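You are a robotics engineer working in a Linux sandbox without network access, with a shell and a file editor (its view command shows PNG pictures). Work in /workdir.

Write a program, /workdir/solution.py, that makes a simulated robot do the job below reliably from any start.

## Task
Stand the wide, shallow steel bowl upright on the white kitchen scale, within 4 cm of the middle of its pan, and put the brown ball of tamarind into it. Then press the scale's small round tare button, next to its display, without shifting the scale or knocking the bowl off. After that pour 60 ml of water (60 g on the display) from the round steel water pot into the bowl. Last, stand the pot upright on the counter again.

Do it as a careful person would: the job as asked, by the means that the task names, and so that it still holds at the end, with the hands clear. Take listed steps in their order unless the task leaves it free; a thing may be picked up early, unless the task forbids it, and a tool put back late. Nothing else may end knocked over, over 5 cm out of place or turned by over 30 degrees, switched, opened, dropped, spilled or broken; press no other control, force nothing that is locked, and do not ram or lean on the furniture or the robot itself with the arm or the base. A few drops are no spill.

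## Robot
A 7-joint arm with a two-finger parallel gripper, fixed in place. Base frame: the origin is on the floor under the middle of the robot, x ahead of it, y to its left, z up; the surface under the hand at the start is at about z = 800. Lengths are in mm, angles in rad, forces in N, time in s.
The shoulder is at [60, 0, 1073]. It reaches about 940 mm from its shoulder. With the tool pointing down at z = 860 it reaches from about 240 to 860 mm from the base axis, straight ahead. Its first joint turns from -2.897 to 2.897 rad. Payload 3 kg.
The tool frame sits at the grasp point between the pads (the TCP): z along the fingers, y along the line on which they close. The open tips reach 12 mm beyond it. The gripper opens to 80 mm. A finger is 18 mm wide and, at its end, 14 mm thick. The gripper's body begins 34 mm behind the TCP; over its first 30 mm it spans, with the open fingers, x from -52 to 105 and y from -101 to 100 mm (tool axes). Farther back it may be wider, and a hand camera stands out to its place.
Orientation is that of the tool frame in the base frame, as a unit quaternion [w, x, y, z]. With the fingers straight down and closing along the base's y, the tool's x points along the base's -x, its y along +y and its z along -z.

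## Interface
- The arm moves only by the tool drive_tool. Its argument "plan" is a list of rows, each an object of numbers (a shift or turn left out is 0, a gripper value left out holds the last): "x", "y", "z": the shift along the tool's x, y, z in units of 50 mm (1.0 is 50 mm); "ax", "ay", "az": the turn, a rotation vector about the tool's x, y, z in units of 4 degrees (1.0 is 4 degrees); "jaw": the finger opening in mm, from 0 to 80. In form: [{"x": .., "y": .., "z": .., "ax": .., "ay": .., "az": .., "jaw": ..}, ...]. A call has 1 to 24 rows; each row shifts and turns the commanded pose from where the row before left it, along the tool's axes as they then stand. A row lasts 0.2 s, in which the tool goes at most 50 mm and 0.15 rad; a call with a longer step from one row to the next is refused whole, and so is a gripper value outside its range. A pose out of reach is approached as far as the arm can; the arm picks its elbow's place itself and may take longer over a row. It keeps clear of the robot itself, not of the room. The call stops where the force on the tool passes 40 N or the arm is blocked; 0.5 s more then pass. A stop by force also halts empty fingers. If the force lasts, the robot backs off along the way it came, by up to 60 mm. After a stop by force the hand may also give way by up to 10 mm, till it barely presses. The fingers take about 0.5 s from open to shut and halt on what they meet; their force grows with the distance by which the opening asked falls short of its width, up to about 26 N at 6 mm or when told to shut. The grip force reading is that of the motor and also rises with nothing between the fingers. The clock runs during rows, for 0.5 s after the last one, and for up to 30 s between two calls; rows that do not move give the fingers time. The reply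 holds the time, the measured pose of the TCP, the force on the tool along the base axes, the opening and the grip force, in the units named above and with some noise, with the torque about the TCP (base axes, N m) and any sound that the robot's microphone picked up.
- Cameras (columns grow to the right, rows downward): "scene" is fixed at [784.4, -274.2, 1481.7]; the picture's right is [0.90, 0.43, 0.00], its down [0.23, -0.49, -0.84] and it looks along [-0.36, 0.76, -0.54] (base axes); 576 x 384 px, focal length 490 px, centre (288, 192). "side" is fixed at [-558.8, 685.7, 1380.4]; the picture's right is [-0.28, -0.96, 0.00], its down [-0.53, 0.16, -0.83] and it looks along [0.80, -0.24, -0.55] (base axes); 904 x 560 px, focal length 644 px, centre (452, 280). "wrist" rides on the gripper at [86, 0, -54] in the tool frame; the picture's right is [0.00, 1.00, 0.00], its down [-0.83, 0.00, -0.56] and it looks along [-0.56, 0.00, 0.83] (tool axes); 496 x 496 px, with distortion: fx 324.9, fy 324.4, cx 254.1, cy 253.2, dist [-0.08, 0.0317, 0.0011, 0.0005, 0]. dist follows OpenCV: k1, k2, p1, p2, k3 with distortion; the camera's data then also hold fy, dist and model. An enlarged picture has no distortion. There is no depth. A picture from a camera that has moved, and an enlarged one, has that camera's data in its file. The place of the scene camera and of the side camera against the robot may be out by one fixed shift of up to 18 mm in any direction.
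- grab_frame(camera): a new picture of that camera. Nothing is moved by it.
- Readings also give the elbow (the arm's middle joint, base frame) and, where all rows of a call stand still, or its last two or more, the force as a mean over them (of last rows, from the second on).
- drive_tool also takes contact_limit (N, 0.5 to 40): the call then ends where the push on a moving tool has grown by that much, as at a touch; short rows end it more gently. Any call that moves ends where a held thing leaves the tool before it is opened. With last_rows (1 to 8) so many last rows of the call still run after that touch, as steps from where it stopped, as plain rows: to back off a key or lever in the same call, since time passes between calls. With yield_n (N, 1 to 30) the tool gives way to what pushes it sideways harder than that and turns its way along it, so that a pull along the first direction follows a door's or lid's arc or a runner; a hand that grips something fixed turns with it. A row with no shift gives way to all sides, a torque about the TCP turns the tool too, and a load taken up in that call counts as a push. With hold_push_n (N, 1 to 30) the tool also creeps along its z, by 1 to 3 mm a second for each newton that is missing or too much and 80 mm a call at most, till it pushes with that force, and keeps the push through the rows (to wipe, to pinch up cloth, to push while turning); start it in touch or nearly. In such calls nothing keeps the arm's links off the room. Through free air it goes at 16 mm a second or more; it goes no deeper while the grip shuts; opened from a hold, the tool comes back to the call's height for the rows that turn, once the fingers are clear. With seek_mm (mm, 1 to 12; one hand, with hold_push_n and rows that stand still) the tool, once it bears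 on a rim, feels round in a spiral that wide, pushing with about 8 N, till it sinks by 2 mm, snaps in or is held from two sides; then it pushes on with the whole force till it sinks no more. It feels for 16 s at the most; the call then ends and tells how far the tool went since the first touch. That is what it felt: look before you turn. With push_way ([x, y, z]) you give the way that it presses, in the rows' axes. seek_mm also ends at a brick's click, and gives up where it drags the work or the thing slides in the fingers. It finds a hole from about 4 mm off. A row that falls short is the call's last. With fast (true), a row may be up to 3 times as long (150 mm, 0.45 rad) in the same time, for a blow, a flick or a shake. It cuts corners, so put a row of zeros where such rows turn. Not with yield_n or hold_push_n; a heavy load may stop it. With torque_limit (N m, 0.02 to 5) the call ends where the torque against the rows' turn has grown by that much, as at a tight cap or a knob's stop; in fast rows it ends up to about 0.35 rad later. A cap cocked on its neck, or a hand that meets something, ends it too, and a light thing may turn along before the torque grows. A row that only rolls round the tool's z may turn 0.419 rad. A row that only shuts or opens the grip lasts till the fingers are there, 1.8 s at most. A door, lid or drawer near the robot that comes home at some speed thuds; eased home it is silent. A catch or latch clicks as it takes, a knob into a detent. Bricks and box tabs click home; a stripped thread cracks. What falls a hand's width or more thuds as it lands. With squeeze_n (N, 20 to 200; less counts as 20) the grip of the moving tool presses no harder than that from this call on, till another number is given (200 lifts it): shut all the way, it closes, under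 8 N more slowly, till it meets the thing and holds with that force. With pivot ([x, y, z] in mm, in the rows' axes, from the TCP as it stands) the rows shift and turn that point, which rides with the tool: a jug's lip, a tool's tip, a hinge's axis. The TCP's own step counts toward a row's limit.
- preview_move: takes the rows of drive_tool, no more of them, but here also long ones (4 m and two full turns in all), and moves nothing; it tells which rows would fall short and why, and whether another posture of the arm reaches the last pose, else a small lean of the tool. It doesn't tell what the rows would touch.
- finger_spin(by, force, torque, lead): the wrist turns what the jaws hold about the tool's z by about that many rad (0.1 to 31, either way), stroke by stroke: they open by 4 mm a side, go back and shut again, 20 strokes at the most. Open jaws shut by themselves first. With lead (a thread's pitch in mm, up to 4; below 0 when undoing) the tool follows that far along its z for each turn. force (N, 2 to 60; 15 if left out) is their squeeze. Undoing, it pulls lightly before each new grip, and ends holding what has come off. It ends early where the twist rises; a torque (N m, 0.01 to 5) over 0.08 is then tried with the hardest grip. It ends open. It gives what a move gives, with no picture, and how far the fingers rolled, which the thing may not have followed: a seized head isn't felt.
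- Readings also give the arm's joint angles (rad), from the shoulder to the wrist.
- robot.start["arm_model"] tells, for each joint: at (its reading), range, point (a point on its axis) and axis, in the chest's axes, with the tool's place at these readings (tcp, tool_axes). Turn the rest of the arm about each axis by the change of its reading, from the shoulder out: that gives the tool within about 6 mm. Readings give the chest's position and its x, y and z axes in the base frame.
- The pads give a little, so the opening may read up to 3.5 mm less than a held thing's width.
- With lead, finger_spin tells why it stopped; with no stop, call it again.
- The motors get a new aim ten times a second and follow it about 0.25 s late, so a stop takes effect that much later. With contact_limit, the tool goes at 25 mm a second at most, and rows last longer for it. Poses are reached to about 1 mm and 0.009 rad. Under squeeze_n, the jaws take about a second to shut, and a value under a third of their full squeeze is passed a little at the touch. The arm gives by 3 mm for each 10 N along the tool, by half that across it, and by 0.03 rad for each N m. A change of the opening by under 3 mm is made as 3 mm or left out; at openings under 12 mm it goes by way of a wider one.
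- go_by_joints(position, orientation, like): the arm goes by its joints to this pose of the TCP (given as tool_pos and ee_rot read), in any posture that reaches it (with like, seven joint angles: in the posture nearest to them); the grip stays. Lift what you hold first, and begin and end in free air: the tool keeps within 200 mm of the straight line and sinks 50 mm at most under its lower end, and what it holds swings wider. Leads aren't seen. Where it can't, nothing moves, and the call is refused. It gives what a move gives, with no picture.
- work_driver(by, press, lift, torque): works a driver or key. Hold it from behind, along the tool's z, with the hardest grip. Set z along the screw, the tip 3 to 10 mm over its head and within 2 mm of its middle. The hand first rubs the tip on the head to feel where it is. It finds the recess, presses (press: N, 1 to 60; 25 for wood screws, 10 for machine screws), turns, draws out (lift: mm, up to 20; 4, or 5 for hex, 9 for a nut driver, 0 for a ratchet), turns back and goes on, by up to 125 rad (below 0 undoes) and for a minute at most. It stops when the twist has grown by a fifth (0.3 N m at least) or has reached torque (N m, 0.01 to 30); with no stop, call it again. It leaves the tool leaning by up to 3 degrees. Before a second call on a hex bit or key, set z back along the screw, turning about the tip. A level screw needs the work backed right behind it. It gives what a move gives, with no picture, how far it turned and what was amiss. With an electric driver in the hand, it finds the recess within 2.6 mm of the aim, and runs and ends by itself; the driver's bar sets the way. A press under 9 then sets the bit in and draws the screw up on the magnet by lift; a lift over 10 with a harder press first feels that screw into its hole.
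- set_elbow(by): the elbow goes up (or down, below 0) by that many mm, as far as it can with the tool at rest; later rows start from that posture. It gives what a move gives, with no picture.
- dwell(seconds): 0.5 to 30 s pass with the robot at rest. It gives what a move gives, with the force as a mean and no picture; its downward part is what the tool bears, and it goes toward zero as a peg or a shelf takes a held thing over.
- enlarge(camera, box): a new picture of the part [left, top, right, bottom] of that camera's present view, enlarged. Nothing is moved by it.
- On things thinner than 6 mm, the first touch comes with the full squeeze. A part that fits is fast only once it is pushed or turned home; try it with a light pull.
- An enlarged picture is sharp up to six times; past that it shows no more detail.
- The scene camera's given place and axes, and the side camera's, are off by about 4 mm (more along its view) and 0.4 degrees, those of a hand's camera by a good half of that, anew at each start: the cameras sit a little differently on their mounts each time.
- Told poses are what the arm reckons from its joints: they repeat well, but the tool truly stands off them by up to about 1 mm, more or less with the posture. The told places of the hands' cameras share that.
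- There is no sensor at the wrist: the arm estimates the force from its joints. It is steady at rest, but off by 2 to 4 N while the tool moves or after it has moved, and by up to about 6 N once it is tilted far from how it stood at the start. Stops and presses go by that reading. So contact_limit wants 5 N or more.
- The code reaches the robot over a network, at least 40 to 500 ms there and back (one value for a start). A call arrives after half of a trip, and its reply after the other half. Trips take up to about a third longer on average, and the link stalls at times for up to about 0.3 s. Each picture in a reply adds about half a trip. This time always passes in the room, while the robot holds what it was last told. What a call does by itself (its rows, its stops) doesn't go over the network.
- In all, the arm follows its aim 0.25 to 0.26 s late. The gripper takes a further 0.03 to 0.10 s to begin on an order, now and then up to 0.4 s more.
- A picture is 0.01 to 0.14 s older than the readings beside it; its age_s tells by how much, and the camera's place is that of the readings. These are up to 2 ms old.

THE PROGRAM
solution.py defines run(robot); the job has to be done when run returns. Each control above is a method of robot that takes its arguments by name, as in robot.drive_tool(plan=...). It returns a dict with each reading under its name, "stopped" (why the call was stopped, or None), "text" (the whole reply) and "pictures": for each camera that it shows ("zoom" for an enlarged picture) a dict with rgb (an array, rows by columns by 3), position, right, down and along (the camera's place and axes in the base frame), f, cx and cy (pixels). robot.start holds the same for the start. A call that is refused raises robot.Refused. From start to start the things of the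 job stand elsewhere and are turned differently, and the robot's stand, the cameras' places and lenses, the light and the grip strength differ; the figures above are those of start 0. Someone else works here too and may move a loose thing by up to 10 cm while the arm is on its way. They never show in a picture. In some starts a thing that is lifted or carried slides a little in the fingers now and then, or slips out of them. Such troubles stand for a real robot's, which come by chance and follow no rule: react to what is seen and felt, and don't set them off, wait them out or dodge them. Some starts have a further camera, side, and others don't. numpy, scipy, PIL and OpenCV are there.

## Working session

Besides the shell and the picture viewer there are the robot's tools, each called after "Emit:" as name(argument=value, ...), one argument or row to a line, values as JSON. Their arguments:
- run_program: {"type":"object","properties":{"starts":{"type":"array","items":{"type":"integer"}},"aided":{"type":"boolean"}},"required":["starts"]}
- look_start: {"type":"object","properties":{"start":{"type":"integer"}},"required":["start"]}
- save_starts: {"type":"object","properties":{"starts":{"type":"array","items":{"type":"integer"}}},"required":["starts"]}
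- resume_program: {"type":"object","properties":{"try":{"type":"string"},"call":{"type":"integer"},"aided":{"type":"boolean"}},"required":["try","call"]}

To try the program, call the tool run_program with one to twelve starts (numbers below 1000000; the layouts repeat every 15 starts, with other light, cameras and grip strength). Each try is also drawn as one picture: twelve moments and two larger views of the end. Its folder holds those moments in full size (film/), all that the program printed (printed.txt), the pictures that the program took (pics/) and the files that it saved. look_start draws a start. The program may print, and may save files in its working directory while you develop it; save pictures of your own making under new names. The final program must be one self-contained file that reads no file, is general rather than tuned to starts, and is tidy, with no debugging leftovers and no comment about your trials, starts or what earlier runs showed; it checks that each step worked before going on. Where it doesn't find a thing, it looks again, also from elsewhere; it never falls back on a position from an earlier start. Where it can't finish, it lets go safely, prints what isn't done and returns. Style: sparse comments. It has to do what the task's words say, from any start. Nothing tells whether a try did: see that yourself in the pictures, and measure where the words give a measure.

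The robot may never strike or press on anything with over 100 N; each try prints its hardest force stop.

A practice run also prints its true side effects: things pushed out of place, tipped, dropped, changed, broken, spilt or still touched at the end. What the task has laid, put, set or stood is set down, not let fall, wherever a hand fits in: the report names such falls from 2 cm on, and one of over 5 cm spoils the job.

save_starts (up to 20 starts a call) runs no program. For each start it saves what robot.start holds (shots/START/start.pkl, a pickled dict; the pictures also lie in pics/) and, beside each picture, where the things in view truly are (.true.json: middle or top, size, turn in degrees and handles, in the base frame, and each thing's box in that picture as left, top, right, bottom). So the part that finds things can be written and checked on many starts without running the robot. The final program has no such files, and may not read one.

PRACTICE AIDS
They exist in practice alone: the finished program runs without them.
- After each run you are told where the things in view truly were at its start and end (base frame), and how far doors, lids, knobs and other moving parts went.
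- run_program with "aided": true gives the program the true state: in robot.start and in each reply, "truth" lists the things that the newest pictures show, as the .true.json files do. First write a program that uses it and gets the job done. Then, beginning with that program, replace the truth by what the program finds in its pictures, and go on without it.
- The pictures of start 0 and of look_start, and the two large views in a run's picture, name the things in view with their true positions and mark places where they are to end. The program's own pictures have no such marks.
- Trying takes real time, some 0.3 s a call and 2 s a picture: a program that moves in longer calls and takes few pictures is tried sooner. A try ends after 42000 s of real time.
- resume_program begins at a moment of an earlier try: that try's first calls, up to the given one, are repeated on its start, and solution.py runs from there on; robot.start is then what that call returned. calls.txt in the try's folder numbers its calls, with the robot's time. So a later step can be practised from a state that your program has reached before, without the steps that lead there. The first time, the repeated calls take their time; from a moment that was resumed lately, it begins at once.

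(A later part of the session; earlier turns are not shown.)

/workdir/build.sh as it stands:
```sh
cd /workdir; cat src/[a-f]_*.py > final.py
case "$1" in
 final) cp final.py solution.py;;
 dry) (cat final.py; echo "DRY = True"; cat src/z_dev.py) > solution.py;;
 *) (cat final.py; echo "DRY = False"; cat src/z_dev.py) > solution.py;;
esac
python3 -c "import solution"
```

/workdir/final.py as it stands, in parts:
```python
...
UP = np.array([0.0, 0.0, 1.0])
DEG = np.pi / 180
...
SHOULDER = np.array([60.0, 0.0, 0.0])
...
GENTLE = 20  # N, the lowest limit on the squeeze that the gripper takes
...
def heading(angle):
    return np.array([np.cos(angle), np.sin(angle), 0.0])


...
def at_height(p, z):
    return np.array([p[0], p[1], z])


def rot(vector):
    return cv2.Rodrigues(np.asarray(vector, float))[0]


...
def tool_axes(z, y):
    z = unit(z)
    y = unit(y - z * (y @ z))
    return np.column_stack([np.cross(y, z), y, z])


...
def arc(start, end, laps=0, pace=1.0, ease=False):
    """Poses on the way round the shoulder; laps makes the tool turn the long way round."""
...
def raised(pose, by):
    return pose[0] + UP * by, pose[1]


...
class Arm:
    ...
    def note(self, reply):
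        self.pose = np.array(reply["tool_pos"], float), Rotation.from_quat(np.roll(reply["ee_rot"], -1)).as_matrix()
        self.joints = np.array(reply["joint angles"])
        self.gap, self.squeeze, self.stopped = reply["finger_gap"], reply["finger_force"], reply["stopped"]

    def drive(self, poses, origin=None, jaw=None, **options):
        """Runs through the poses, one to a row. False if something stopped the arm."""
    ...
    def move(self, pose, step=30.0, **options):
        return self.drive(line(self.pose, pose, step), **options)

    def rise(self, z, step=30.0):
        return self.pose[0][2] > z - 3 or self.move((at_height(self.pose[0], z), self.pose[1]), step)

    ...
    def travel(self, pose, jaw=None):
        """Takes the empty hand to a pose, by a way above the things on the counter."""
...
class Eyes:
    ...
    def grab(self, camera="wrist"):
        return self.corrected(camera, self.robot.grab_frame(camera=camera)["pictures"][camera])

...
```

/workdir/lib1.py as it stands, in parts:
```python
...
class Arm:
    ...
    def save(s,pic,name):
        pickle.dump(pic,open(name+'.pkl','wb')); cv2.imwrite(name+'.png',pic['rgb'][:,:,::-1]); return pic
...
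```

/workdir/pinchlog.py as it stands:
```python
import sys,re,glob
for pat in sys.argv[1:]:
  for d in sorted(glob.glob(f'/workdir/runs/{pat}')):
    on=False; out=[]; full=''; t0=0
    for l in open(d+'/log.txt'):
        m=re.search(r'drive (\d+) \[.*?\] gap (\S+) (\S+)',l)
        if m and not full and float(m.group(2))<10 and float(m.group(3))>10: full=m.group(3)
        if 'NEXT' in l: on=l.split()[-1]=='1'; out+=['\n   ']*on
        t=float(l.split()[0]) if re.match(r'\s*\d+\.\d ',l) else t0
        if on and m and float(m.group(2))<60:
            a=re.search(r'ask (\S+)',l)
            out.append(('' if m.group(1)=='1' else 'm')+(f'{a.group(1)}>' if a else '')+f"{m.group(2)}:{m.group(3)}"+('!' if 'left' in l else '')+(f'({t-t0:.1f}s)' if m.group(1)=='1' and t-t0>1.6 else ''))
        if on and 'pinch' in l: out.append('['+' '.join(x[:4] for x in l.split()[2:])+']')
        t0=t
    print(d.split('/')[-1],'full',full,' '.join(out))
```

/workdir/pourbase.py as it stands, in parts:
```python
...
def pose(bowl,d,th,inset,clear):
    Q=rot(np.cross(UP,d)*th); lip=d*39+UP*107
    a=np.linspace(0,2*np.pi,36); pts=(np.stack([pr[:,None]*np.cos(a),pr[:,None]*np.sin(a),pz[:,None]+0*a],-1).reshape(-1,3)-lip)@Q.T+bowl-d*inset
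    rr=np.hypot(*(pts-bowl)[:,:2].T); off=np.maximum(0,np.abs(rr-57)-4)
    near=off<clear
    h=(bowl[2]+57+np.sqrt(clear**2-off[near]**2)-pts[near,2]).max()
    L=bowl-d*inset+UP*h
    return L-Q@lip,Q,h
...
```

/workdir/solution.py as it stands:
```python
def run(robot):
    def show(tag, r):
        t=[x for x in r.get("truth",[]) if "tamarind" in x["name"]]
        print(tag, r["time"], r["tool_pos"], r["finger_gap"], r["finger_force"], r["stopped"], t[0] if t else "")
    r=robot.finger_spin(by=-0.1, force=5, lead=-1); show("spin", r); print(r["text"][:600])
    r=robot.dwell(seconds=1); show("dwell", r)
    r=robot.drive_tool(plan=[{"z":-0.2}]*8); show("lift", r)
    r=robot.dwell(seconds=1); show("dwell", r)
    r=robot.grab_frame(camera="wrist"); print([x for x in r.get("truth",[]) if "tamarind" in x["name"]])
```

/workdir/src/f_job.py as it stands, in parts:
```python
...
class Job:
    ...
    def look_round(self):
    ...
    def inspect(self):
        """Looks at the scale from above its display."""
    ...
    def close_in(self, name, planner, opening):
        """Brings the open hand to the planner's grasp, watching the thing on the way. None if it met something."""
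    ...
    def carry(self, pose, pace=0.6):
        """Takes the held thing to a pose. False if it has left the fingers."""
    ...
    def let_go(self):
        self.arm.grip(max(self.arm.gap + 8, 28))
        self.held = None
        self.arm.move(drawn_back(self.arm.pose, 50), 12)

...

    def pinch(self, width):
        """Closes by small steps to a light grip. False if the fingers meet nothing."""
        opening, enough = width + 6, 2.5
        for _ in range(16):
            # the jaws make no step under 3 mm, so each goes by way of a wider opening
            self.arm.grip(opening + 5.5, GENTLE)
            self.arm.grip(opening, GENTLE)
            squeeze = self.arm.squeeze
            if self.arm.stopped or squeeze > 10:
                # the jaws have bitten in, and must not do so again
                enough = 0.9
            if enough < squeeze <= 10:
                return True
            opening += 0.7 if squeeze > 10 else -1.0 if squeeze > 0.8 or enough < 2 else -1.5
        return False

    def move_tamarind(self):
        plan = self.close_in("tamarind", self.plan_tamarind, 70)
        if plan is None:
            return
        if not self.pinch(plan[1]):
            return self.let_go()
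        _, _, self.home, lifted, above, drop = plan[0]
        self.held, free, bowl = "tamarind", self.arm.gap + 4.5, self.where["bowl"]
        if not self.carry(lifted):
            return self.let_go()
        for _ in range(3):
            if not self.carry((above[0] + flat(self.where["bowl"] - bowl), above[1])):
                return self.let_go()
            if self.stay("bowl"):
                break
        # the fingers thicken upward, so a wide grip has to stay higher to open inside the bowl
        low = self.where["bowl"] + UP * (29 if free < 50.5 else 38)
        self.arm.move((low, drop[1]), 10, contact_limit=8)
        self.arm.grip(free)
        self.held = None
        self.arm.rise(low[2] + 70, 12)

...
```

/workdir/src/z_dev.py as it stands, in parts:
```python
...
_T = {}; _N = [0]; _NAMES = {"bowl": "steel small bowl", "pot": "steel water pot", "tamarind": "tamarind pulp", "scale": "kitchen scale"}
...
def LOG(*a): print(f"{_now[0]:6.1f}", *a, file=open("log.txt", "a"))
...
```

Emit:
resume_program(
  try="026_start120",
  call=38,
  aided=true,
)

```text
start 120: the program ran to its end; ended at 65 s after 5 calls; force stops 0; side effects: none; picture: runs/027_start120/film.png
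truly, at the start (base frame, mm): steel small bowl middle [104.0, 604.0, 829.0], turned -64.0 degrees; kitchen scale pan top [359.0, 526.0, 818.0], turned 0.0 degrees; tamarind pulp middle [175.0, 711.0, 812.0], turned 143.0 degrees; kitchen scale tare button middle [414.0, 422.0, 819.0], slid to -0.0 (shut 0.0, open 2.0); steel water pot middle [628.0, 278.0, 854.0], turned 161.0 degrees; granite counter top [382.0, 523.0, 800.0], turned -45.0 degrees; kitchen scale middle [359.0, 508.0, 809.0], turned 0.0 degrees
truly, at the end (base frame, mm): steel small bowl middle [357.0, 523.0, 847.0], turned -92.0 degrees; kitchen scale pan top [359.0, 526.0, 818.0], turned 0.0 degrees; tamarind pulp middle [173.0, 711.0, 812.0], turned 149.0 degrees; kitchen scale tare button middle [414.0, 422.0, 819.0], slid to -0.0 (shut 0.0, open 2.0); steel water pot middle [628.0, 278.0, 854.0], turned 161.0 degrees; granite counter top [382.0, 523.0, 800.0], turned -45.0 degrees; kitchen scale middle [359.0, 508.0, 809.0], turned 0.0 degrees
truly, parts that move: kitchen scale tare button slides from 0 (shut) to 2 (open) mm: -0 at the start, -0 to -0 on the way, -0 at the end
spin 58.7 [173.3, 710.7, 817.4] 58.6 0.0 None {'name': 'tamarind pulp', 'centre': [173.0, 711.0, 812.0], 'size': [50.0, 50.0, 30.0], 'yaw': 149.0, 'tilt': 22, 'foot_top_z': [786.0, 839.0]}
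time: 58.7
tool_pos: [173.3, 710.7, 817.4]
ee_rot: [-0.001, 0.821, -0.571, 0.0]
ft_force: [3.1, 0.9, -1.4]
mean force: [2.91, 1.01, -1.34]
ft_torque: [-0.14, 0.37, -0.06]
finger_gap: 58.6
finger_force: 0.0
joint angles: [1.068, 0.909, 0.445, 1.445, -0.454, 0.887, -0.276]
elbow: [171.0, 275.8, 1207.8]
chest position: [-0.1, 0.1, 1073.1]
chest axes: [[1.0, 0.0, 0.0], [0.0, 1.0, 0.0], [0.0, 0.0, 1.0]]
fingers rolled: -0.105
strokes: 1
dwell 60.4 [173.3, 710.7, 817.4] 58.6 0.0 None {'name': 'tamarind pulp', 'centre': [173.0, 711.0, 812.0], 'size': [50.0, 50.0, 30.0], 'yaw': 149.0, 'tilt': 22, 'foot_top_z': [786.0, 839.0]}
lift 62.7 [173.1, 710.4, 897.6] 58.6 0.1 None {'name': 'tamarind pulp', 'centre': [173.0, 711.0, 812.0], 'size': [50.0, 50.0, 30.0], 'yaw': 149.0, 'tilt': 22, 'foot_top_z': [786.0, 839.0]}
dwell 64.3 [173.2, 710.4, 897.3] 58.6 0.0 None {'name': 'tamarind pulp', 'centre': [173.0, 711.0, 812.0], 'size': [50.0, 50.0, 30.0], 'yaw': 149.0, 'tilt': 22, 'foot_top_z': [786.0, 839.0]}
[{'name': 'tamarind pulp', 'centre': [173.0, 711.0, 812.0], 'size': [50.0, 50.0, 30.0], 'yaw': 149.0, 'tilt': 22, 'foot_top_z': [786.0, 839.0]}]
```

```bash
cd /workdir; python3 pinchlog.py '024_*' '02[012]_*' '019_*' '015_*' 2>&1| sed -E 's/ [45][0-9]\.[0-9]>[0-9.]+:0\.[0-2]//g' | cut -c1-500; ls runs/024_start104 | grep -v pkl; for d in runs/0{15,18,19,20,21,22,24,26}_*; do if grep -qs broken $d/*.txt $d/*.json; then echo $d; fi; done
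```

```text
024_start102 full 25.9 
    0.0>36.9:20.8(1.6s) m36.9:20.5 m36.9:20.6 m36.9:20.9 m42.8:0.2 m42.8:0.1
024_start103 full 44.0 
    0.0>38.2:19.5 m36.7:21.9 m36.3:20.7 m36.3:20.4 m35.9:20.7(1.8s) m43.7:0.1 m43.7:0.0
024_start104 full 23.4 
    0.0>34.8:21.0 m34.0:19.3 m34.0:19.2 m34.0:19.5 m41.1:0.0 m41.1:0.0
024_start105 full 34.7 
    0.0>37.4:17.8 m35.5:18.3 m35.5:18.1 m35.5:18.8 m43.6:0.1 m43.6:0.0
024_start106 full 26.9 
    0.0>42.6:22.4 m41.7:20.1 m41.7:20.1 m41.7:20.3 m41.7:20.7 48.6>48.7:0.5 m48.7:0.1 m48.7:0.2
024_start107 full 29.2 
    0.0>38.6:20.6 m38.2:20.0 m38.2:20.1 m38.2:20.4 m44.4:0.1 m44.4:0.2
024_start108 full 38.9 
   (1.8s) 0.0>38.9:19.4 m37.6:21.2 m37.6:21.0 m37.6:21.3 m37.6:20.9 m44.6:0.1 m44.6:0.0
024_start6 full 36.0 
    0.0>39.7:20.5 m39.7:20.5 m39.7:20.3 m39.7:20.1 m39.7:20.4 m45.6:0.0 m45.6:0.0
020_start6 full  
021_start6 full  
022_start2 full  
019_start6 full  
015_start1 full 42.6 
    m55.0:0.1 m53.3:0.0 m53.0:0.1 m51.6:0.1 m49.9:0.7 m49.2:2.1 m47.8:6.1! [50.0 50.8] m47.8:5.4 m47.8:5.9 m47.8:5.3 m47.8:6.0 53.8:0.0 m53.8:0.1 53.8:0.1
015_start10 full 27.0 
    m41.4:4.5 [36.0 43.2] m41.4:4.8 m39.8:0.1! 45.8:0.0 m45.8:0.0 
    m52.6:0.0 m52.2:0.0 m50.2:0.3 m48.9:0.2 m47.9:0.2 m47.4:1.2 m46.5:2.9 m45.4:10.6 [48.0 49.8] m45.8:6.2 m45.8:6.3 45.8:6.0 m45.8:6.7 52.8:0.0 m52.8:0.1 52.8:0.1
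015_start2 full 31.9 
    m48.6:0.1 m48.0:0.1 m46.4:0.1 m45.5:0.1 m44.4:0.1 m42.7:0.2 m42.0:1.9 m41.4:4.0 [44.0 42.5] m40.0:0.2! 46.2:0.1 m46.2:0.0 m46.2:0.0 
    m49.1:0.0 m48.0:0.0 m47.1:0.0 m46.0:0.1 m45.1:0.1 m43.3:0.1 m42.5:0.5 m37.4:19.1! [44.4 50.5] m40.7:0.1 46.6:0.0 m46.6:0.1 
    m47.7:0.1 m46.9:0.2 m45.3:0.0 m44.4:0.1 m42.7:0.0 m41.8:0.0 m40.7:0.1 m35.9:20.9! [42.7 49.7] m39.2:0.0 45.1:0.0 m45.1:0.1 
    m46.0:0.1 m45.1:0.0 m44.0:0.3 m42.9:0.1 m42.0:0.2 m40.0:0.0 m39.2:0.8 m35.2:20.7 [41.5 48.4] m38.3:0.2 44.2:0.1 m44.2:0.2 
    m46.0:0.1 m45.1:0.1 m42.9:0.2 m42.0:0.1 m40.7:0.2 m39.6:0.1 m38.7:0.0 m37.6:0.3 m36.7:2.8 m36.3:4.2 [40.8 37.1] m36.3:4.3 m36.3:4.8 m36.3:4.4 39.4:0.0 m39.4:0.1 39.4:0.1
015_start3 full 40.7 
    m48.0:0.1 m47.0:0.0 m46.0:0.0 m45.0:0.1 m43.9:0.1 m42.9:0.2 m41.6:0.8 m40.4:3.3 [43.4 41.6] m39.6:0.1! 45.6:0.0 m45.6:0.1 m45.6:0.0 
    m50.6:0.0 m48.9:0.2 m48.1:0.0 m46.4:0.5 m45.1:0.1 m44.1:0.1 m42.8:0.2 m41.8:0.2 m40.9:1.8 m40.1:5.0 [45.2 41.8] m40.1:5.3 m40.1:5.0 m40.1:5.0 m40.1:4.8 44.1:0.0 m44.1:0.0 44.1:0.1
calls.txt
film
film.png
log.txt
pics
printed.txt
solution.py
```

```bash
cd /workdir; cat > exp_step.py <<'E'
def run(robot):
    t=[robot.start["time"]]
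    def grip(a, n=20):
        r=robot.drive_tool(plan=[{"jaw":float(a)}], squeeze_n=n); dt=r["time"]-t[0]; t[0]=r["time"]; return r,dt
    for k in range(6):
        out=[]; a=48 if k else 44
        while a>30:
            grip(a+5); r,dt=grip(a)
            f=r["finger_force"]
            s=f"{a}>{r['finger_gap']}:{f}"+("!" if r["stopped"] else "")+(f"({dt:.1f}s)" if dt>1.6 else "")
            if f>0.5:
                r=robot.dwell(seconds=0.6); t[0]=r["time"]; s+=f"~{r['finger_gap']}:{r['finger_force']}"; f=max(f,r['finger_force'])
            if f>0.3 or r["stopped"] or dt>1.6: out.append(s)
            if f>9: break
            a-=1
        print(k," ".join(out))
        grip(66); r=robot.drive_tool(plan=[{"az":1.5 if k%2==0 else -1.5}]*(2+k)); t[0]=r["time"]
E
cp exp_step.py solution.py
```

```text
(no output)
```

Emit:
resume_program(
  try="026_start120",
  call=38,
  aided=true,
)

```text
start 120: the program ran to its end; ended at 259 s after 179 calls; force stops 0; side effects: tamarind ball broken; picture: runs/028_start120/film.png
truly, at the start (base frame, mm): steel small bowl middle [104.0, 604.0, 829.0], turned -64.0 degrees; kitchen scale pan top [359.0, 526.0, 818.0], turned 0.0 degrees; tamarind pulp middle [175.0, 711.0, 812.0], turned 143.0 degrees; kitchen scale tare button middle [414.0, 422.0, 819.0], slid to -0.0 (shut 0.0, open 2.0); steel water pot middle [628.0, 278.0, 854.0], turned 161.0 degrees; granite counter top [382.0, 523.0, 800.0], turned -45.0 degrees; kitchen scale middle [359.0, 508.0, 809.0], turned 0.0 degrees
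truly, at the end (base frame, mm): steel small bowl middle [357.0, 523.0, 847.0], turned -92.0 degrees; kitchen scale pan top [359.0, 526.0, 818.0], turned 0.0 degrees; tamarind pulp middle [174.0, 736.0, 812.0], turned 145.0 degrees; kitchen scale tare button middle [414.0, 422.0, 819.0], slid to -0.0 (shut 0.0, open 2.0); steel water pot middle [628.0, 278.0, 854.0], turned 161.0 degrees; granite counter top [382.0, 523.0, 800.0], turned -45.0 degrees; kitchen scale middle [359.0, 508.0, 809.0], turned 0.0 degrees
truly, parts that move: kitchen scale tare button slides from 0 (shut) to 2 (open) mm: -0 at the start, -0 to -0 on the way, -0 at the end
0 41>40.0:10.5~39.7:8.7
1 42>41.9:1.0~41.9:1.0 41>41.2:2.0~41.2:1.9 40>40.0:0.0! 39>40.3:4.9~40.3:4.3 38>39.4:5.2~39.4:5.1 37>39.1:9.6~39.1:9.5
2 42>42.5:1.3~42.5:1.3 41>40.6:11.9~41.2:0.3
3 40>38.8:5.1~38.8:4.9 39>38.8:0.6!~38.8:0.2 38>38.1:0.5 37>37.2:0.5 36>36.3:0.0(5.7s) 35>35.3:1.2(5.7s)~35.3:0.7 34>33.5:6.6~33.5:6.9 33>31.3:32.7~31.9:5.1
4 
5 34>34.1:0.5 33>33.2:0.5 32>32.2:0.7~32.2:0.0 31>31.3:0.7~31.3:0.5
```

```bash
cd /workdir; cat > exp_wide.py <<'E'

ANGLE, REL, LIMIT = 160, (-2.5, 4.4), 200
def run(robot):
    from types import SimpleNamespace
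    arm = Arm.__new__(Arm); arm.robot = robot; arm.note(robot.start)
    def truth(): return [x for x in robot.grab_frame(camera="wrist")["truth"] if "tamarind" in x["name"]][0]
    t = truth(); yaw = t["yaw"] * DEG
    y = heading(yaw + ANGLE * DEG); y *= np.sign(y @ arm.pose[1][:, 1])
    p = at_height(np.array(t["centre"]) + rot(UP * yaw) @ [*REL, 0], 816.5)
    arm.grip(78); arm.move((p, tool_axes(-UP, y)))
    arm.grip(0, LIMIT); print(arm.gap, arm.squeeze, arm.stopped)
    arm.move(raised(arm.pose, 40), 10); print(arm.gap, arm.squeeze, arm.stopped)
    arm.note(robot.dwell(seconds=5)); print(arm.gap, arm.squeeze, truth())
E
cat final.py exp_wide.py > solution.py
```

```text
(no output)
```

Emit:
resume_program(
  try="026_start120",
  call=38,
  aided=true,
)

```text
start 120: the program ran to its end; ended at 66 s after 7 calls; force stops 0; side effects: tamarind ball broken; tamarind ball is still touched; picture: runs/029_start120/film.png
truly, at the start (base frame, mm): steel small bowl middle [104.0, 604.0, 829.0], turned -64.0 degrees; kitchen scale pan top [359.0, 526.0, 818.0], turned 0.0 degrees; tamarind pulp middle [175.0, 711.0, 812.0], turned 143.0 degrees; kitchen scale tare button middle [414.0, 422.0, 819.0], slid to -0.0 (shut 0.0, open 2.0); steel water pot middle [628.0, 278.0, 854.0], turned 161.0 degrees; granite counter top [382.0, 523.0, 800.0], turned -45.0 degrees; kitchen scale middle [359.0, 508.0, 809.0], turned 0.0 degrees
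truly, at the end (base frame, mm): steel small bowl middle [357.0, 523.0, 847.0], turned -92.0 degrees; kitchen scale pan top [359.0, 526.0, 818.0], turned 0.0 degrees; tamarind pulp middle [176.0, 710.0, 852.0], turned 145.0 degrees; kitchen scale tare button middle [414.0, 422.0, 819.0], slid to -0.0 (shut 0.0, open 2.0); steel water pot middle [628.0, 278.0, 854.0], turned 161.0 degrees; granite counter top [382.0, 523.0, 800.0], turned -45.0 degrees; kitchen scale middle [359.0, 508.0, 809.0], turned 0.0 degrees
truly, parts that move: kitchen scale tare button slides from 0 (shut) to 2 (open) mm: -0 at the start, -0 to -0 on the way, -0 at the end
36.6 31.0 None
35.0 33.3 None
35.0 33.5 {'name': 'tamarind pulp', 'centre': [176.0, 710.0, 852.0], 'size': [50.0, 50.0, 30.0], 'yaw': 145.0, 'tilt': 22, 'foot_top_z': [825.0, 878.0]}
```

```bash
cd /workdir; ls runs/029_start120/pics; python3 -c "
from PIL import Image
import glob
fs=sorted(glob.glob('runs/029_start120/pics/*wrist.png'))[-2:]
ims=[Image.open(f).convert('RGB') for f in fs]
o=Image.new('RGB',(496*2*len(ims)//1,992))
for i,m in enumerate(ims): o.paste(m.resize((992,992)),(992*i,0))
o.resize((1400,700)).save('v/t.png')"
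```

```text
049_wrist.json
049_wrist.png
057_wrist.json
057_wrist.png
```

View /workdir/v/t.png

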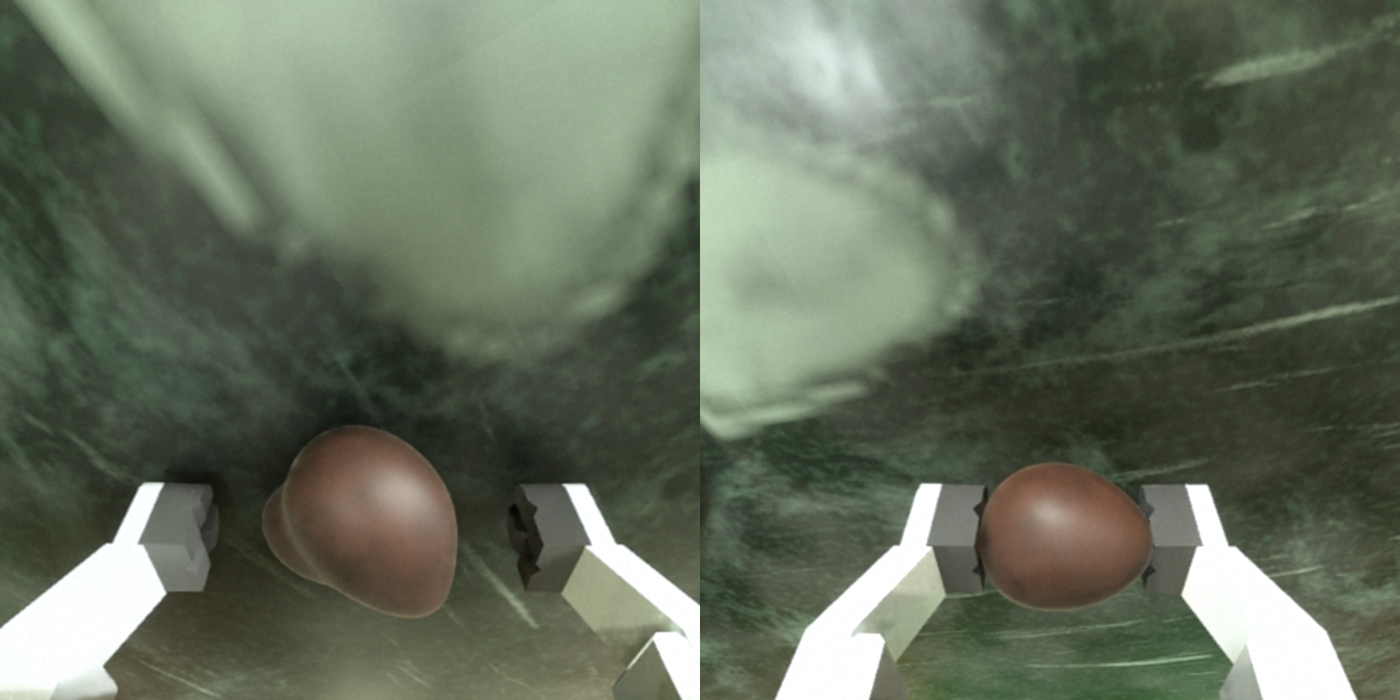

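```bash
cd /workdir
python3 - <<'E'
s=open('src/f_job.py').read()
a=s.index("    def pinch(self, width):"); b=s.index("    def move_tamarind")
s=s[:a]+'''    def pinch(self, width):
        """Closes by small steps to a light grip, as the full bite of the jaws would crush. False if they meet nothing."""
        opening, enough = width + 5, ENOUGH
        for _ in range(40):
            # the jaws make no step under 3 mm, so each goes by way of a wider opening
            self.arm.grip(opening + 5.5, GENTLE)
            self.arm.grip(opening, GENTLE)
            if enough < self.arm.squeeze <= 9:
                self.arm.note(self.robot.dwell(seconds=0.5))
            if enough < self.arm.squeeze <= 9:
                return True
            if self.arm.squeeze > 9:
                opening, enough = opening + 1, 0.8
            opening -= 0.5
        return False

'''+s[b:]
s=s.replace("ENOUGH","1.5")
open('src/f_job.py','w').write(s)
E
cat > exp_tam.py <<'E'

import random
def _do(self):
    self.look_round(); self.inspect()
    random.seed(int(self.where["scale"][0]))
    for k in range(9):
        plan = self.close_in("tamarind", self.plan_tamarind, 70)
        if plan is None: continue
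        LOG("NEXT 1")
        if not self.pinch(plan[1]): self.let_go(); continue
        _, _, self.home, lifted, above, drop = plan[0]
        self.held = "tamarind"; free = self.arm.gap + 4.5
        if k == 0: base = self.where["tamarind"]
        spin = rot(UP * random.uniform(-25, 25) * DEG)
        back = at_height(base, self.home[0][2] + 2), spin @ self.home[1]
        ok = self.carry(lifted) and self.carry((above[0] + UP * 10, above[1])) and self.carry(raised(back, 95))
        LOG("RESULT", ok, round(self.arm.pose[0][2]))
        if ok:
            self.arm.move(back, 10, contact_limit=8); self.arm.grip(free); self.held = None; self.where["tamarind"] = base
            self.arm.rise(900)
        else: self.let_go()
Job.do = _do
_plan = Job.plan_tamarind
E
cat > tamlog.py <<'E'
import sys,re,glob
for pat in sys.argv[1:]:
  for d in sorted(glob.glob(f'/workdir/runs/{pat}')):
    on=False; out=[]; t0=0; truth=None
    for l in open(d+'/log.txt'):
        m=re.search(r'drive (\d+) \[.*?\] gap (\S+) (\S+)',l)
        if 'NEXT' in l: on=True; out+=['\n  ']; moved=False
        if on and m:
            a=re.search(r'ask (\S+)',l); f=float(m.group(3))
            if a and f>0.7: out.append(f"{a.group(1)}>{m.group(2)}:{f}"+('!' if 'left' in l else ''))
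            elif not a: out.append(f"m{f}"+('!' if 'left' in l else ''))
        if 'RESULT' in l: on=False; out.append('ok' if 'True' in l else 'LOST')
    print(d.split('/')[-1],' '.join(out))
E
sh build.sh dry; cat exp_tam.py >> solution.py
```

```text
(no output)
```

Emit:
run_program(
  starts=[120,104,110,111],
  aided=true,
)

```text
start 120: the program ran to its end; ended at 429 s after 347 calls; force stops 0; side effects: none; picture: runs/030_start120/film.png
truly, at the start (base frame, mm): steel small bowl middle [104.0, 604.0, 829.0], turned -64.0 degrees; kitchen scale pan top [359.0, 526.0, 818.0], turned 0.0 degrees; tamarind pulp middle [175.0, 711.0, 812.0], turned 143.0 degrees; kitchen scale tare button middle [414.0, 422.0, 819.0], slid to -0.0 (shut 0.0, open 2.0); steel water pot middle [628.0, 278.0, 854.0], turned 161.0 degrees; granite counter top [382.0, 523.0, 800.0], turned -45.0 degrees; kitchen scale middle [359.0, 508.0, 809.0], turned 0.0 degrees
truly, at the end (base frame, mm): steel small bowl middle [104.0, 604.0, 829.0], turned -64.0 degrees; kitchen scale pan top [359.0, 526.0, 818.0], turned 0.0 degrees; tamarind pulp middle [179.0, 711.0, 812.0], turned 59.0 degrees; kitchen scale tare button middle [414.0, 422.0, 819.0], slid to -0.0 (shut 0.0, open 2.0); steel water pot middle [628.0, 278.0, 854.0], turned 161.0 degrees; granite counter top [382.0, 523.0, 800.0], turned -45.0 degrees; kitchen scale middle [359.0, 508.0, 809.0], turned 0.0 degrees
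truly, parts that move: kitchen scale tare button slides from 0 (shut) to 2 (open) mm: -0 at the start, -0 to -0 on the way, -0 at the end

start 104: the program ran to its end; ended at 480 s after 414 calls; force stops 0; side effects: none; picture: runs/030_start104/film.png
truly, at the start (base frame, mm): steel small bowl middle [108.0, 541.0, 829.0], turned -27.0 degrees; kitchen scale pan top [404.0, 417.0, 818.0], turned -69.0 degrees; tamarind pulp middle [253.0, 694.0, 812.0], turned 121.0 degrees; kitchen scale tare button middle [327.0, 328.0, 819.0], slid to -0.0 (shut 0.0, open 2.0); steel water pot middle [595.0, 175.0, 854.0], turned 70.0 degrees; granite counter top [417.0, 488.0, 800.0], turned -45.0 degrees; kitchen scale middle [387.0, 411.0, 809.0], turned -69.0 degrees; garlic middle [636.0, 424.0, 816.0], turned -45.0 degrees
truly, at the end (base frame, mm): steel small bowl middle [108.0, 541.0, 829.0], turned -27.0 degrees; kitchen scale pan top [404.0, 417.0, 818.0], turned -69.0 degrees; tamarind pulp middle [246.0, 692.0, 812.0], turned 156.0 degrees; kitchen scale tare button middle [327.0, 328.0, 819.0], slid to -0.0 (shut 0.0, open 2.0); steel water pot middle [595.0, 175.0, 854.0], turned 70.0 degrees; granite counter top [417.0, 488.0, 800.0], turned -45.0 degrees; kitchen scale middle [387.0, 411.0, 809.0], turned -69.0 degrees; sink side top drawer middle [255.0, 474.0, 614.0], slid to 0.0 (shut 0.0, open 368.0)
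truly, parts that move: kitchen scale tare button slides from 0 (shut) to 2 (open) mm: -0 at the start, -0 to -0 on the way, -0 at the end; sink side top drawer slides from 0 (shut) to 368 (open) mm: 0 at the start, 0 to 0 on the way, 0 at the end; purifier switch turns from 0 (shut) to 30 (open) degrees: 0 at the start, 0 to 0 on the way, 0 at the end

start 110: the program ran to its end; ended at 638 s after 377 calls; force stops 0; side effects: none; picture: runs/030_start110/film.png
truly, at the start (base frame, mm): steel small bowl middle [192.0, 607.0, 829.0], turned -154.0 degrees; kitchen scale pan top [388.0, 486.0, 818.0], turned -45.0 degrees; tamarind pulp middle [138.0, 850.0, 812.0], turned -162.0 degrees; kitchen scale tare button middle [353.0, 373.0, 819.0], slid to -0.0 (shut 0.0, open 2.0); steel water pot middle [643.0, 187.0, 854.0], turned 91.0 degrees; granite counter top [417.0, 559.0, 800.0], turned -45.0 degrees; kitchen scale middle [375.0, 473.0, 809.0], turned -45.0 degrees
truly, at the end (base frame, mm): steel small bowl middle [192.0, 607.0, 829.0], turned -154.0 degrees; kitchen scale pan top [388.0, 486.0, 818.0], turned -45.0 degrees; tamarind pulp middle [135.0, 852.0, 812.0], turned -145.0 degrees; kitchen scale tare button middle [353.0, 373.0, 819.0], slid to -0.0 (shut 0.0, open 2.0); steel water pot middle [643.0, 187.0, 854.0], turned 91.0 degrees; granite counter top [417.0, 559.0, 800.0], turned -45.0 degrees; kitchen scale middle [375.0, 473.0, 809.0], turned -45.0 degrees
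truly, parts that move: kitchen scale tare button slides from 0 (shut) to 2 (open) mm: -0 at the start, -0 to -0 on the way, -0 at the end

start 111: the program ran to its end; ended at 316 s after 241 calls; force stops 0; side effects: none; picture: runs/030_start111/film.png
truly, at the start (base frame, mm): steel small bowl middle [497.0, 411.0, 829.0], turned -153.0 degrees; kitchen scale pan top [585.0, 174.0, 818.0], turned -74.0 degrees; tamarind pulp middle [495.0, 557.0, 812.0], turned 165.0 degrees; kitchen scale tare button middle [501.0, 92.0, 819.0], slid to -0.0 (shut 0.0, open 2.0); steel water pot middle [504.0, -194.0, 854.0], turned -51.0 degrees; granite counter top [640.0, 150.0, 800.0], turned -90.0 degrees; kitchen scale middle [568.0, 169.0, 809.0], turned -74.0 degrees
truly, at the end (base frame, mm): steel small bowl middle [497.0, 411.0, 829.0], turned -153.0 degrees; kitchen scale pan top [585.0, 174.0, 818.0], turned -74.0 degrees; tamarind pulp middle [558.0, 489.0, 812.0], turned -56.0 degrees; kitchen scale tare button middle [501.0, 92.0, 819.0], slid to -0.0 (shut 0.0, open 2.0); steel water pot middle [504.0, -194.0, 854.0], turned -51.0 degrees; granite counter top [640.0, 150.0, 800.0], turned -90.0 degrees; kitchen scale middle [568.0, 169.0, 809.0], turned -74.0 degrees; sink side top drawer middle [516.0, 255.0, 614.0], slid to 0.0 (shut 0.0, open 368.0)
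truly, parts that move: kitchen scale tare button slides from 0 (shut) to 2 (open) mm: -0 at the start, -0 to -0 on the way, -0 at the end; sink side top drawer slides from 0 (shut) to 368 (open) mm: 0 at the start, 0 to 0 on the way, 0 at the end
Not done: stand the bowl on the scale; put the tamarind into the bowl; tare the scale; pour the water and stand the pot back. Reason: the hand cannot get at the tamarind.
```

```bash
cd /workdir; python3 tamlog.py '030_*'
```

```text
030_start104 
   45.5>45.1:0.9 42.5>42.5:1.1 42.0>41.4:3.7 m3.5 m3.4 m3.6 ok 
   41.0>41.4:1.4 40.5>41.4:2.3 m2.3 m1.8 m2.5 ok 
   41.5>41.8:1.1 41.0>41.4:1.3 40.5>41.4:2.0 m1.8 m1.8 m1.7 ok 
   44.5>44.8:1.4 44.0>44.0:1.4 43.5>44.0:1.9 m1.8 m2.1 m2.0 ok 
   44.0>44.4:0.9 43.5>44.0:1.5 43.0>43.7:1.4 42.5>42.9:4.0 42.0>42.5:1.3 41.5>42.2:2.3 m0.0! LOST 
   41.5>41.8:0.8 41.0>41.4:1.4 40.5>41.1:2.4 m1.9 m1.5 m1.7 ok 
   40.2>39.2:3.6 m0.0 LOST 
   41.5>41.4:0.8 41.0>38.1:16.6! 40.5>40.7:1.0 40.0>40.3:2.0 m2.0 m2.1 m1.6 ok 
   43.3>42.5:4.3 m3.8 m3.1 m3.7 ok
030_start110 
   48.5>48.7:1.8 48.0>48.4:2.3 m2.5 m2.8 m2.6 ok 
   49.0>49.4:1.2 48.5>49.1:3.0 m1.7 m2.1 m2.1 ok 
   48.5>48.5:1.4 48.0>48.4:0.9 47.5>45.0:23.0! 48.0>48.4:1.2 m0.9 m0.7 m1.3 ok 
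   47.4>47.5:1.0 46.9>47.0:1.9 m1.8 m1.9 m1.4 ok 
   47.5>47.8:1.3 47.0>47.5:2.1 m2.4 m2.6 m2.1 ok 
   47.4>47.5:1.4 46.9>47.0:2.1 m2.1 m1.9 m1.6 ok 
   50.1>50.2:1.3 49.6>49.7:2.2 m0.1! LOST 
   50.7>50.4:1.0 49.7>49.9:1.4 49.2>49.6:1.7 m1.5 m1.9 m2.2 ok 
   47.8>47.8:0.9 47.3>47.4:1.9 m1.3 m1.7 m1.5 ok
030_start111 
   42.3>42.4:1.7 41.8>42.0:2.1! m0.0 LOST 
   41.7>41.6:0.9 41.2>40.1:4.8 m4.6 m5.4 m4.3 ok 
   42.8>41.2:3.6 m0.1 LOST 
   41.3>41.5:1.0 40.8>41.1:1.8 m0.2! LOST 
   42.8>42.9:0.8 42.3>42.4:1.6 m0.1 LOST 
   42.3>41.4:3.9 m4.0 m0.1 LOST
030_start120 
   43.1>43.4:1.5 42.6>41.9:3.2 m0.0 LOST 
   44.7>45.0:1.0 44.2>44.6:0.9 43.7>42.8:3.4 m0.1 LOST 
   43.0>41.5:3.6 m1.8 m2.3 m1.8 ok 
   41.8>40.3:3.9 m0.1 LOST 
   40.9>40.3:5.4 m0.1 LOST 
   40.9>39.7:4.4 m0.1 LOST 
   41.9>42.2:0.9 39.9>38.8:4.8 m5.2 m5.1 m4.9 ok 
   40.1>39.4:5.6 m4.7 m4.4 m5.1 ok 
   42.8>41.9:5.2 m5.1 m4.9 m5.6 ok
```

```bash
cd /workdir
cat > exp_tam2.py <<'E'

import random
def _do(self):
    arm = self.arm
    def truth():
        self.robot.dwell(seconds=0.5); return _T["tamarind pulp"]
    self.eyes.grab(); t = truth(); base = np.array(t["centre"]); random.seed(int(base[0]) + int(arm.joints[1] * 1000))
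    out = open("stat.txt", "a")
    arm.travel((at_height(base, 960), tool_axes(-UP, np.cross(UP, base - SHOULDER))), 80); self.eyes.grab()
    y0 = arm.pose[1][:, 1]
    angles = [(a, z) for a in range(0, 180, 15) for z in (813.5, 816.5)]; random.shuffle(angles)
    for angle, z in angles:
        t = truth(); yaw = t["yaw"] * DEG
        y = heading(yaw + angle * DEG); y *= np.sign(y @ y0)
        off = rot(UP * yaw) @ [-1.5 + random.gauss(0, 1), 2.5 + random.gauss(0, 1), 0]
        pose = at_height(np.array(t["centre"]) + off, z), tool_axes(-UP, y)
        arm.move(raised(pose, 45), jaw=70); arm.move(pose, 10)
        log = []; opening = 53
        for _ in range(40):
            arm.grip(opening + 5.5, GENTLE); arm.grip(opening, GENTLE)
            if 1.5 < arm.squeeze <= 9: arm.note(self.robot.dwell(seconds=0.5))
            if arm.squeeze > 0.7: log.append(f"{opening}>{arm.gap}:{arm.squeeze}")
            if 1.5 < arm.squeeze <= 9: break
            if arm.squeeze > 9: opening += 1
            opening -= 0.5 if arm.squeeze > 0.5 else 1
        gap, f = arm.gap, arm.squeeze
        up = (at_height(base, z + 40), pose[1])
        arm.drive(arc(arm.pose, raised(pose, 40), pace=0.3, ease=True)); f1 = arm.squeeze
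        if f1 > 0.5:
            arm.drive(arc(arm.pose, (up[0] + [40, -40, 0], up[1]), pace=0.6, ease=True)); arm.drive(arc(arm.pose, up, pace=0.6, ease=True))
        f2 = arm.squeeze; t2 = truth()
        print(angle, z, t["tilt"], gap, f, f1, f2, t2["tilt"], round(t2["centre"][2] - arm.pose[0][2], 1), "|", *log, file=out, flush=True)
        if f2 > 0.5: arm.move(raised(up, -38), 10)
        arm.grip(70); arm.rise(z + 45)
Job.do = _do
E
sh build.sh dry; cat exp_tam2.py >> solution.py
```

```text
(no output)
```

Emit:
run_program(
  starts=[119,117,109,116],
  aided=true,
)

```text
start 119: the program ran to its end; ended at 913 s after 814 calls; force stops 0; side effects: none; picture: runs/031_start119/film.png
truly, at the start (base frame, mm): steel small bowl middle [107.0, 541.0, 829.0], turned -27.0 degrees; kitchen scale pan top [403.0, 418.0, 818.0], turned -69.0 degrees; tamarind pulp middle [253.0, 694.0, 812.0], turned 121.0 degrees; kitchen scale tare button middle [327.0, 328.0, 819.0], slid to -0.0 (shut 0.0, open 2.0); steel water pot middle [595.0, 175.0, 854.0], turned 70.0 degrees; granite counter top [417.0, 488.0, 800.0], turned -45.0 degrees; kitchen scale middle [387.0, 411.0, 809.0], turned -69.0 degrees
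truly, at the end (base frame, mm): steel small bowl middle [107.0, 541.0, 829.0], turned -27.0 degrees; kitchen scale pan top [403.0, 418.0, 818.0], turned -69.0 degrees; tamarind pulp middle [253.0, 696.0, 812.0], turned 102.0 degrees; kitchen scale tare button middle [327.0, 328.0, 819.0], slid to -0.0 (shut 0.0, open 2.0); steel water pot middle [595.0, 175.0, 854.0], turned 70.0 degrees; granite counter top [417.0, 488.0, 800.0], turned -45.0 degrees; kitchen scale middle [387.0, 411.0, 809.0], turned -69.0 degrees; sink side top drawer middle [255.0, 475.0, 614.0], slid to 0.0 (shut 0.0, open 368.0); plastic basket middle [523.0, 1047.0, 860.0], turned -45.0 degrees; steel tumbler middle [524.0, 1047.0, 904.0], turned 9.0 degrees
truly, parts that move: kitchen scale tare button slides from 0 (shut) to 2 (open) mm: -0 at the start, -0 to -0 on the way, -0 at the end; sink side top drawer slides from 0 (shut) to 368 (open) mm: 0 at the start, 0 to 0 on the way, 0 at the end; purifier switch turns from 0 (shut) to 30 (open) degrees: 0 at the start, 0 to 0 on the way, 0 at the end; sink side middle drawer slides from 0 (shut) to 368 (open) mm: 0 at the start, 0 to 0 on the way, 0 at the end

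start 117: the program ran to its end; ended at 985 s after 827 calls; force stops 0; side effects: tamarind ball broken; picture: runs/031_start117/film.png
truly, at the start (base frame, mm): steel small bowl middle [110.0, 590.0, 829.0], turned -60.0 degrees; kitchen scale pan top [335.0, 532.0, 818.0], turned -32.0 degrees; tamarind pulp middle [314.0, 730.0, 812.0], turned 153.0 degrees; kitchen scale tare button middle [327.0, 414.0, 819.0], slid to -0.0 (shut 0.0, open 2.0); steel water pot middle [487.0, 361.0, 854.0], turned 43.0 degrees; granite counter top [382.0, 523.0, 800.0], turned -45.0 degrees; kitchen scale middle [325.0, 516.0, 809.0], turned -32.0 degrees; garlic middle [561.0, 420.0, 816.0], turned -45.0 degrees
truly, at the end (base frame, mm): steel small bowl middle [110.0, 590.0, 829.0], turned -60.0 degrees; kitchen scale pan top [335.0, 532.0, 818.0], turned -32.0 degrees; tamarind pulp middle [313.0, 732.0, 812.0], turned 158.0 degrees; kitchen scale tare button middle [327.0, 414.0, 819.0], slid to -0.0 (shut 0.0, open 2.0); steel water pot middle [487.0, 361.0, 854.0], turned 43.0 degrees; kitchen scale middle [325.0, 516.0, 809.0], turned -32.0 degrees; steel tumbler middle [616.0, 956.0, 868.0], turned 46.0 degrees; tumbler basket middle [615.0, 955.0, 855.0], turned -45.0 degrees; plastic basket middle [487.0, 1082.0, 860.0], turned -45.0 degrees; steel tumbler middle [489.0, 1082.0, 904.0], turned 9.0 degrees; garlic middle [561.0, 420.0, 816.0], turned -45.0 degrees
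truly, parts that move: kitchen scale tare button slides from 0 (shut) to 2 (open) mm: -0 at the start, -0 to -0 on the way, -0 at the end; purifier switch turns from 0 (shut) to 30 (open) degrees: 0 at the start, 0 to 0 on the way, 0 at the end

start 109: the program ran to its end; ended at 866 s after 741 calls; force stops 0; side effects: none; picture: runs/031_start109/film.png
truly, at the start (base frame, mm): steel small bowl middle [133.0, 599.0, 829.0], turned -67.0 degrees; kitchen scale pan top [338.0, 498.0, 818.0], turned -12.0 degrees; tamarind pulp middle [283.0, 743.0, 812.0], turned 61.0 degrees; kitchen scale tare button middle [369.0, 384.0, 819.0], slid to -0.0 (shut 0.0, open 2.0); steel water pot middle [476.0, 26.0, 854.0], turned -80.0 degrees; granite counter top [382.0, 523.0, 800.0], turned -45.0 degrees; kitchen scale middle [334.0, 480.0, 809.0], turned -12.0 degrees
truly, at the end (base frame, mm): steel small bowl middle [133.0, 599.0, 829.0], turned -67.0 degrees; kitchen scale pan top [338.0, 498.0, 818.0], turned -12.0 degrees; tamarind pulp middle [285.0, 742.0, 812.0], turned 65.0 degrees; kitchen scale tare button middle [369.0, 384.0, 819.0], slid to -0.0 (shut 0.0, open 2.0); steel water pot middle [476.0, 26.0, 854.0], turned -80.0 degrees; granite counter top [382.0, 523.0, 800.0], turned -45.0 degrees; kitchen scale middle [334.0, 480.0, 809.0], turned -12.0 degrees; steel tumbler middle [616.0, 956.0, 868.0], turned 46.0 degrees; tumbler basket middle [615.0, 955.0, 855.0], turned -45.0 degrees; plastic basket middle [487.0, 1082.0, 860.0], turned -45.0 degrees; steel tumbler middle [489.0, 1082.0, 904.0], turned 9.0 degrees
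truly, parts that move: kitchen scale tare button slides from 0 (shut) to 2 (open) mm: -0 at the start, -0 to -0 on the way, -0 at the end; purifier switch turns from 0 (shut) to 30 (open) degrees: 0 at the start, 0 to 0 on the way, 0 at the end; sink side top drawer slides from 0 (shut) to 368 (open) mm: 0 at the start, 0 to 0 on the way, 0 at the end

start 116: the program ran to its end; ended at 890 s after 774 calls; force stops 0; side effects: tamarind ball broken; picture: runs/031_start116/film.png
truly, at the start (base frame, mm): steel small bowl middle [356.0, 279.0, 829.0], turned 20.0 degrees; kitchen scale pan top [565.0, 211.0, 818.0], turned -45.0 degrees; tamarind pulp middle [414.0, 661.0, 812.0], turned -86.0 degrees; kitchen scale tare button middle [530.0, 99.0, 819.0], slid to -0.0 (shut 0.0, open 2.0); steel water pot middle [870.0, 59.0, 854.0], turned 30.0 degrees; granite counter top [594.0, 240.0, 800.0], turned -45.0 degrees; kitchen scale middle [552.0, 199.0, 809.0], turned -45.0 degrees
truly, at the end (base frame, mm): steel small bowl middle [356.0, 279.0, 829.0], turned 20.0 degrees; kitchen scale pan top [565.0, 211.0, 818.0], turned -45.0 degrees; tamarind pulp middle [413.0, 660.0, 812.0], turned -115.0 degrees; kitchen scale tare button middle [530.0, 99.0, 819.0], slid to -0.0 (shut 0.0, open 2.0); steel water pot middle [870.0, 59.0, 854.0], turned 30.0 degrees; granite counter top [594.0, 240.0, 800.0], turned -45.0 degrees; kitchen scale middle [552.0, 199.0, 809.0], turned -45.0 degrees; plastic basket middle [700.0, 799.0, 860.0], turned -45.0 degrees; steel tumbler middle [701.0, 799.0, 904.0], turned 8.0 degrees; draining basket middle [509.0, 1004.0, 865.0], turned -45.0 degrees; steel tumbler middle [828.0, 673.0, 868.0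], turned 46.0 degrees; tumbler basket middle [827.0, 672.0, 855.0], turned -45.0 degrees; sink tap middle [169.0, 1004.0, 1015.0], turned to 0.0 degrees (shut 0.0, open 90.0)
truly, parts that move: kitchen scale tare button slides from 0 (shut) to 2 (open) mm: -0 at the start, -0 to -0 on the way, -0 at the end; purifier switch turns from 0 (shut) to 30 (open) degrees: 0 at the start, 0 to 0 on the way, 0 at the end; sink tap turns from 0 (shut) to 90 (open) degrees: 0 at the start, 0 to 0 on the way, 0 at the end
```

```bash
cd /workdir; cat > stat.py <<'E'
import sys,glob,collections
T=collections.defaultdict(list)
for pat in sys.argv[1:]:
  for f in sorted(glob.glob(f'runs/{pat}/stat.txt')):
    for l in open(f):
        a,b=l.split('|'); a=a.split(); mx=max([float(x.split(':')[1]) for x in b.split()]+[0])
        ok=float(a[8])>-20
        T[(int(a[0]),a[1])].append(f"{float(a[3]):.0f}/{float(a[4]):.1f}>{float(a[6]):.1f}"+('' if ok else 'LOST')+(f'B{mx:.0f}' if mx>9 else '')+(f't{a[2]}' if a[2]!='22' else '')+(f'h{a[7]}' if ok and abs(int(a[7])-int(a[2]))>6 else ''))
for k in sorted(T): print(k,' '.join(f'{x:20}' for x in T[k]))
E
python3 stat.py '031_*'
```

```text
(0, '813.5') 40/1.8>2.0t26h40     38/2.0>1.9t26h42     44/6.4>6.8           34/3.6>3.0t26h51    
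(0, '816.5') 47/3.5>3.7t26        44/4.3>4.6B26t25     48/4.2>4.8           47/2.3>2.1t26       
(15, '813.5') 45/2.2>1.9t26        37/4.6>4.6B24t26     41/5.8>5.8           36/3.1>2.6t26h33    
(15, '816.5') 44/3.8>3.3t26        43/4.3>4.1t26        41/5.7>5.6           43/2.0>1.2B20t26    
(30, '813.5') 38/2.3>2.0t26        37/2.9>2.7t26h33     38/7.6>7.4t26        36/1.8>1.7t26h33    
(30, '816.5') 41/4.0>4.0B18t26     40/1.8>0.1LOSTt26    40/4.1>3.5t26        39/3.3>3.9t26       
(45, '813.5') 41/1.9>1.8B18t26     38/4.3>4.1t26        37/5.8>6.1t26        39/5.7>5.5t26       
(45, '816.5') 41/2.2>1.7t26h33     39/4.1>4.3t26        41/5.6>4.9           38/4.9>4.4B22t26    
(60, '813.5') 42/1.7>1.7t26        39/4.8>4.3t26        38/2.2>2.1t26        41/2.1>2.2B20       
(60, '816.5') 41/5.0>5.9t26        39/4.4>3.9t26        37/5.5>5.9B27t26     40/1.7>2.1B20t26    
(75, '813.5') 44/1.6>1.7B16t26     41/4.7>4.8t26        39/6.1>6.1           42/4.0>3.6t26       
(75, '816.5') 44/2.1>1.7t26        41/2.0>1.8B28t26     43/5.0>5.4           42/2.3>2.5t26       
(90, '813.5') 46/4.1>3.5           46/4.3>4.6t26        44/1.8>1.5B30t26     45/4.1>3.9t26       
(90, '816.5') 46/3.8>3.6           45/3.9>4.3t26        43/5.4>4.9t26        45/4.0>3.9t26       
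(105, '813.5') 50/1.7>1.2t26        50/1.9>1.3t26        45/6.2>5.8t26        49/1.8>2.1B19t26    
(105, '816.5') 49/3.4>3.7t26        48/4.8>4.4           49/4.3>4.3           48/2.2>2.0t26       
(120, '813.5') 51/3.6>3.3t26        50/1.8>1.8t26        45/5.7>5.5           51/2.4>2.8          
(120, '816.5') 51/1.7>2.0B15t26     50/4.0>3.9t26        48/4.9>4.7B27t26     50/3.8>4.2t26       
(135, '813.5') 51/2.3>1.6t26        50/2.4>1.8t26        50/4.2>5.0           50/2.1>1.9t26       
(135, '816.5') 51/2.0>2.3t26        50/3.7>4.1t26        46/2.5>2.2B25        51/2.1>1.9          
(150, '813.5') 49/2.2>1.5t26        46/3.9>4.5B24t26     44/4.2>4.3t26        47/2.0>1.9B19t26    
(150, '816.5') 48/2.5>2.0t26        46/4.1>3.9t26        43/6.1>6.6t26        47/4.1>3.4          
(165, '813.5') 49/1.8>1.8           45/3.9>3.9t26        43/3.4>3.5t26        45/4.4>4.2t26       
(165, '816.5') 47/3.4>3.9t26        46/2.9>2.1t26        44/6.0>6.3B35t26     48/2.1>2.2t26       
```

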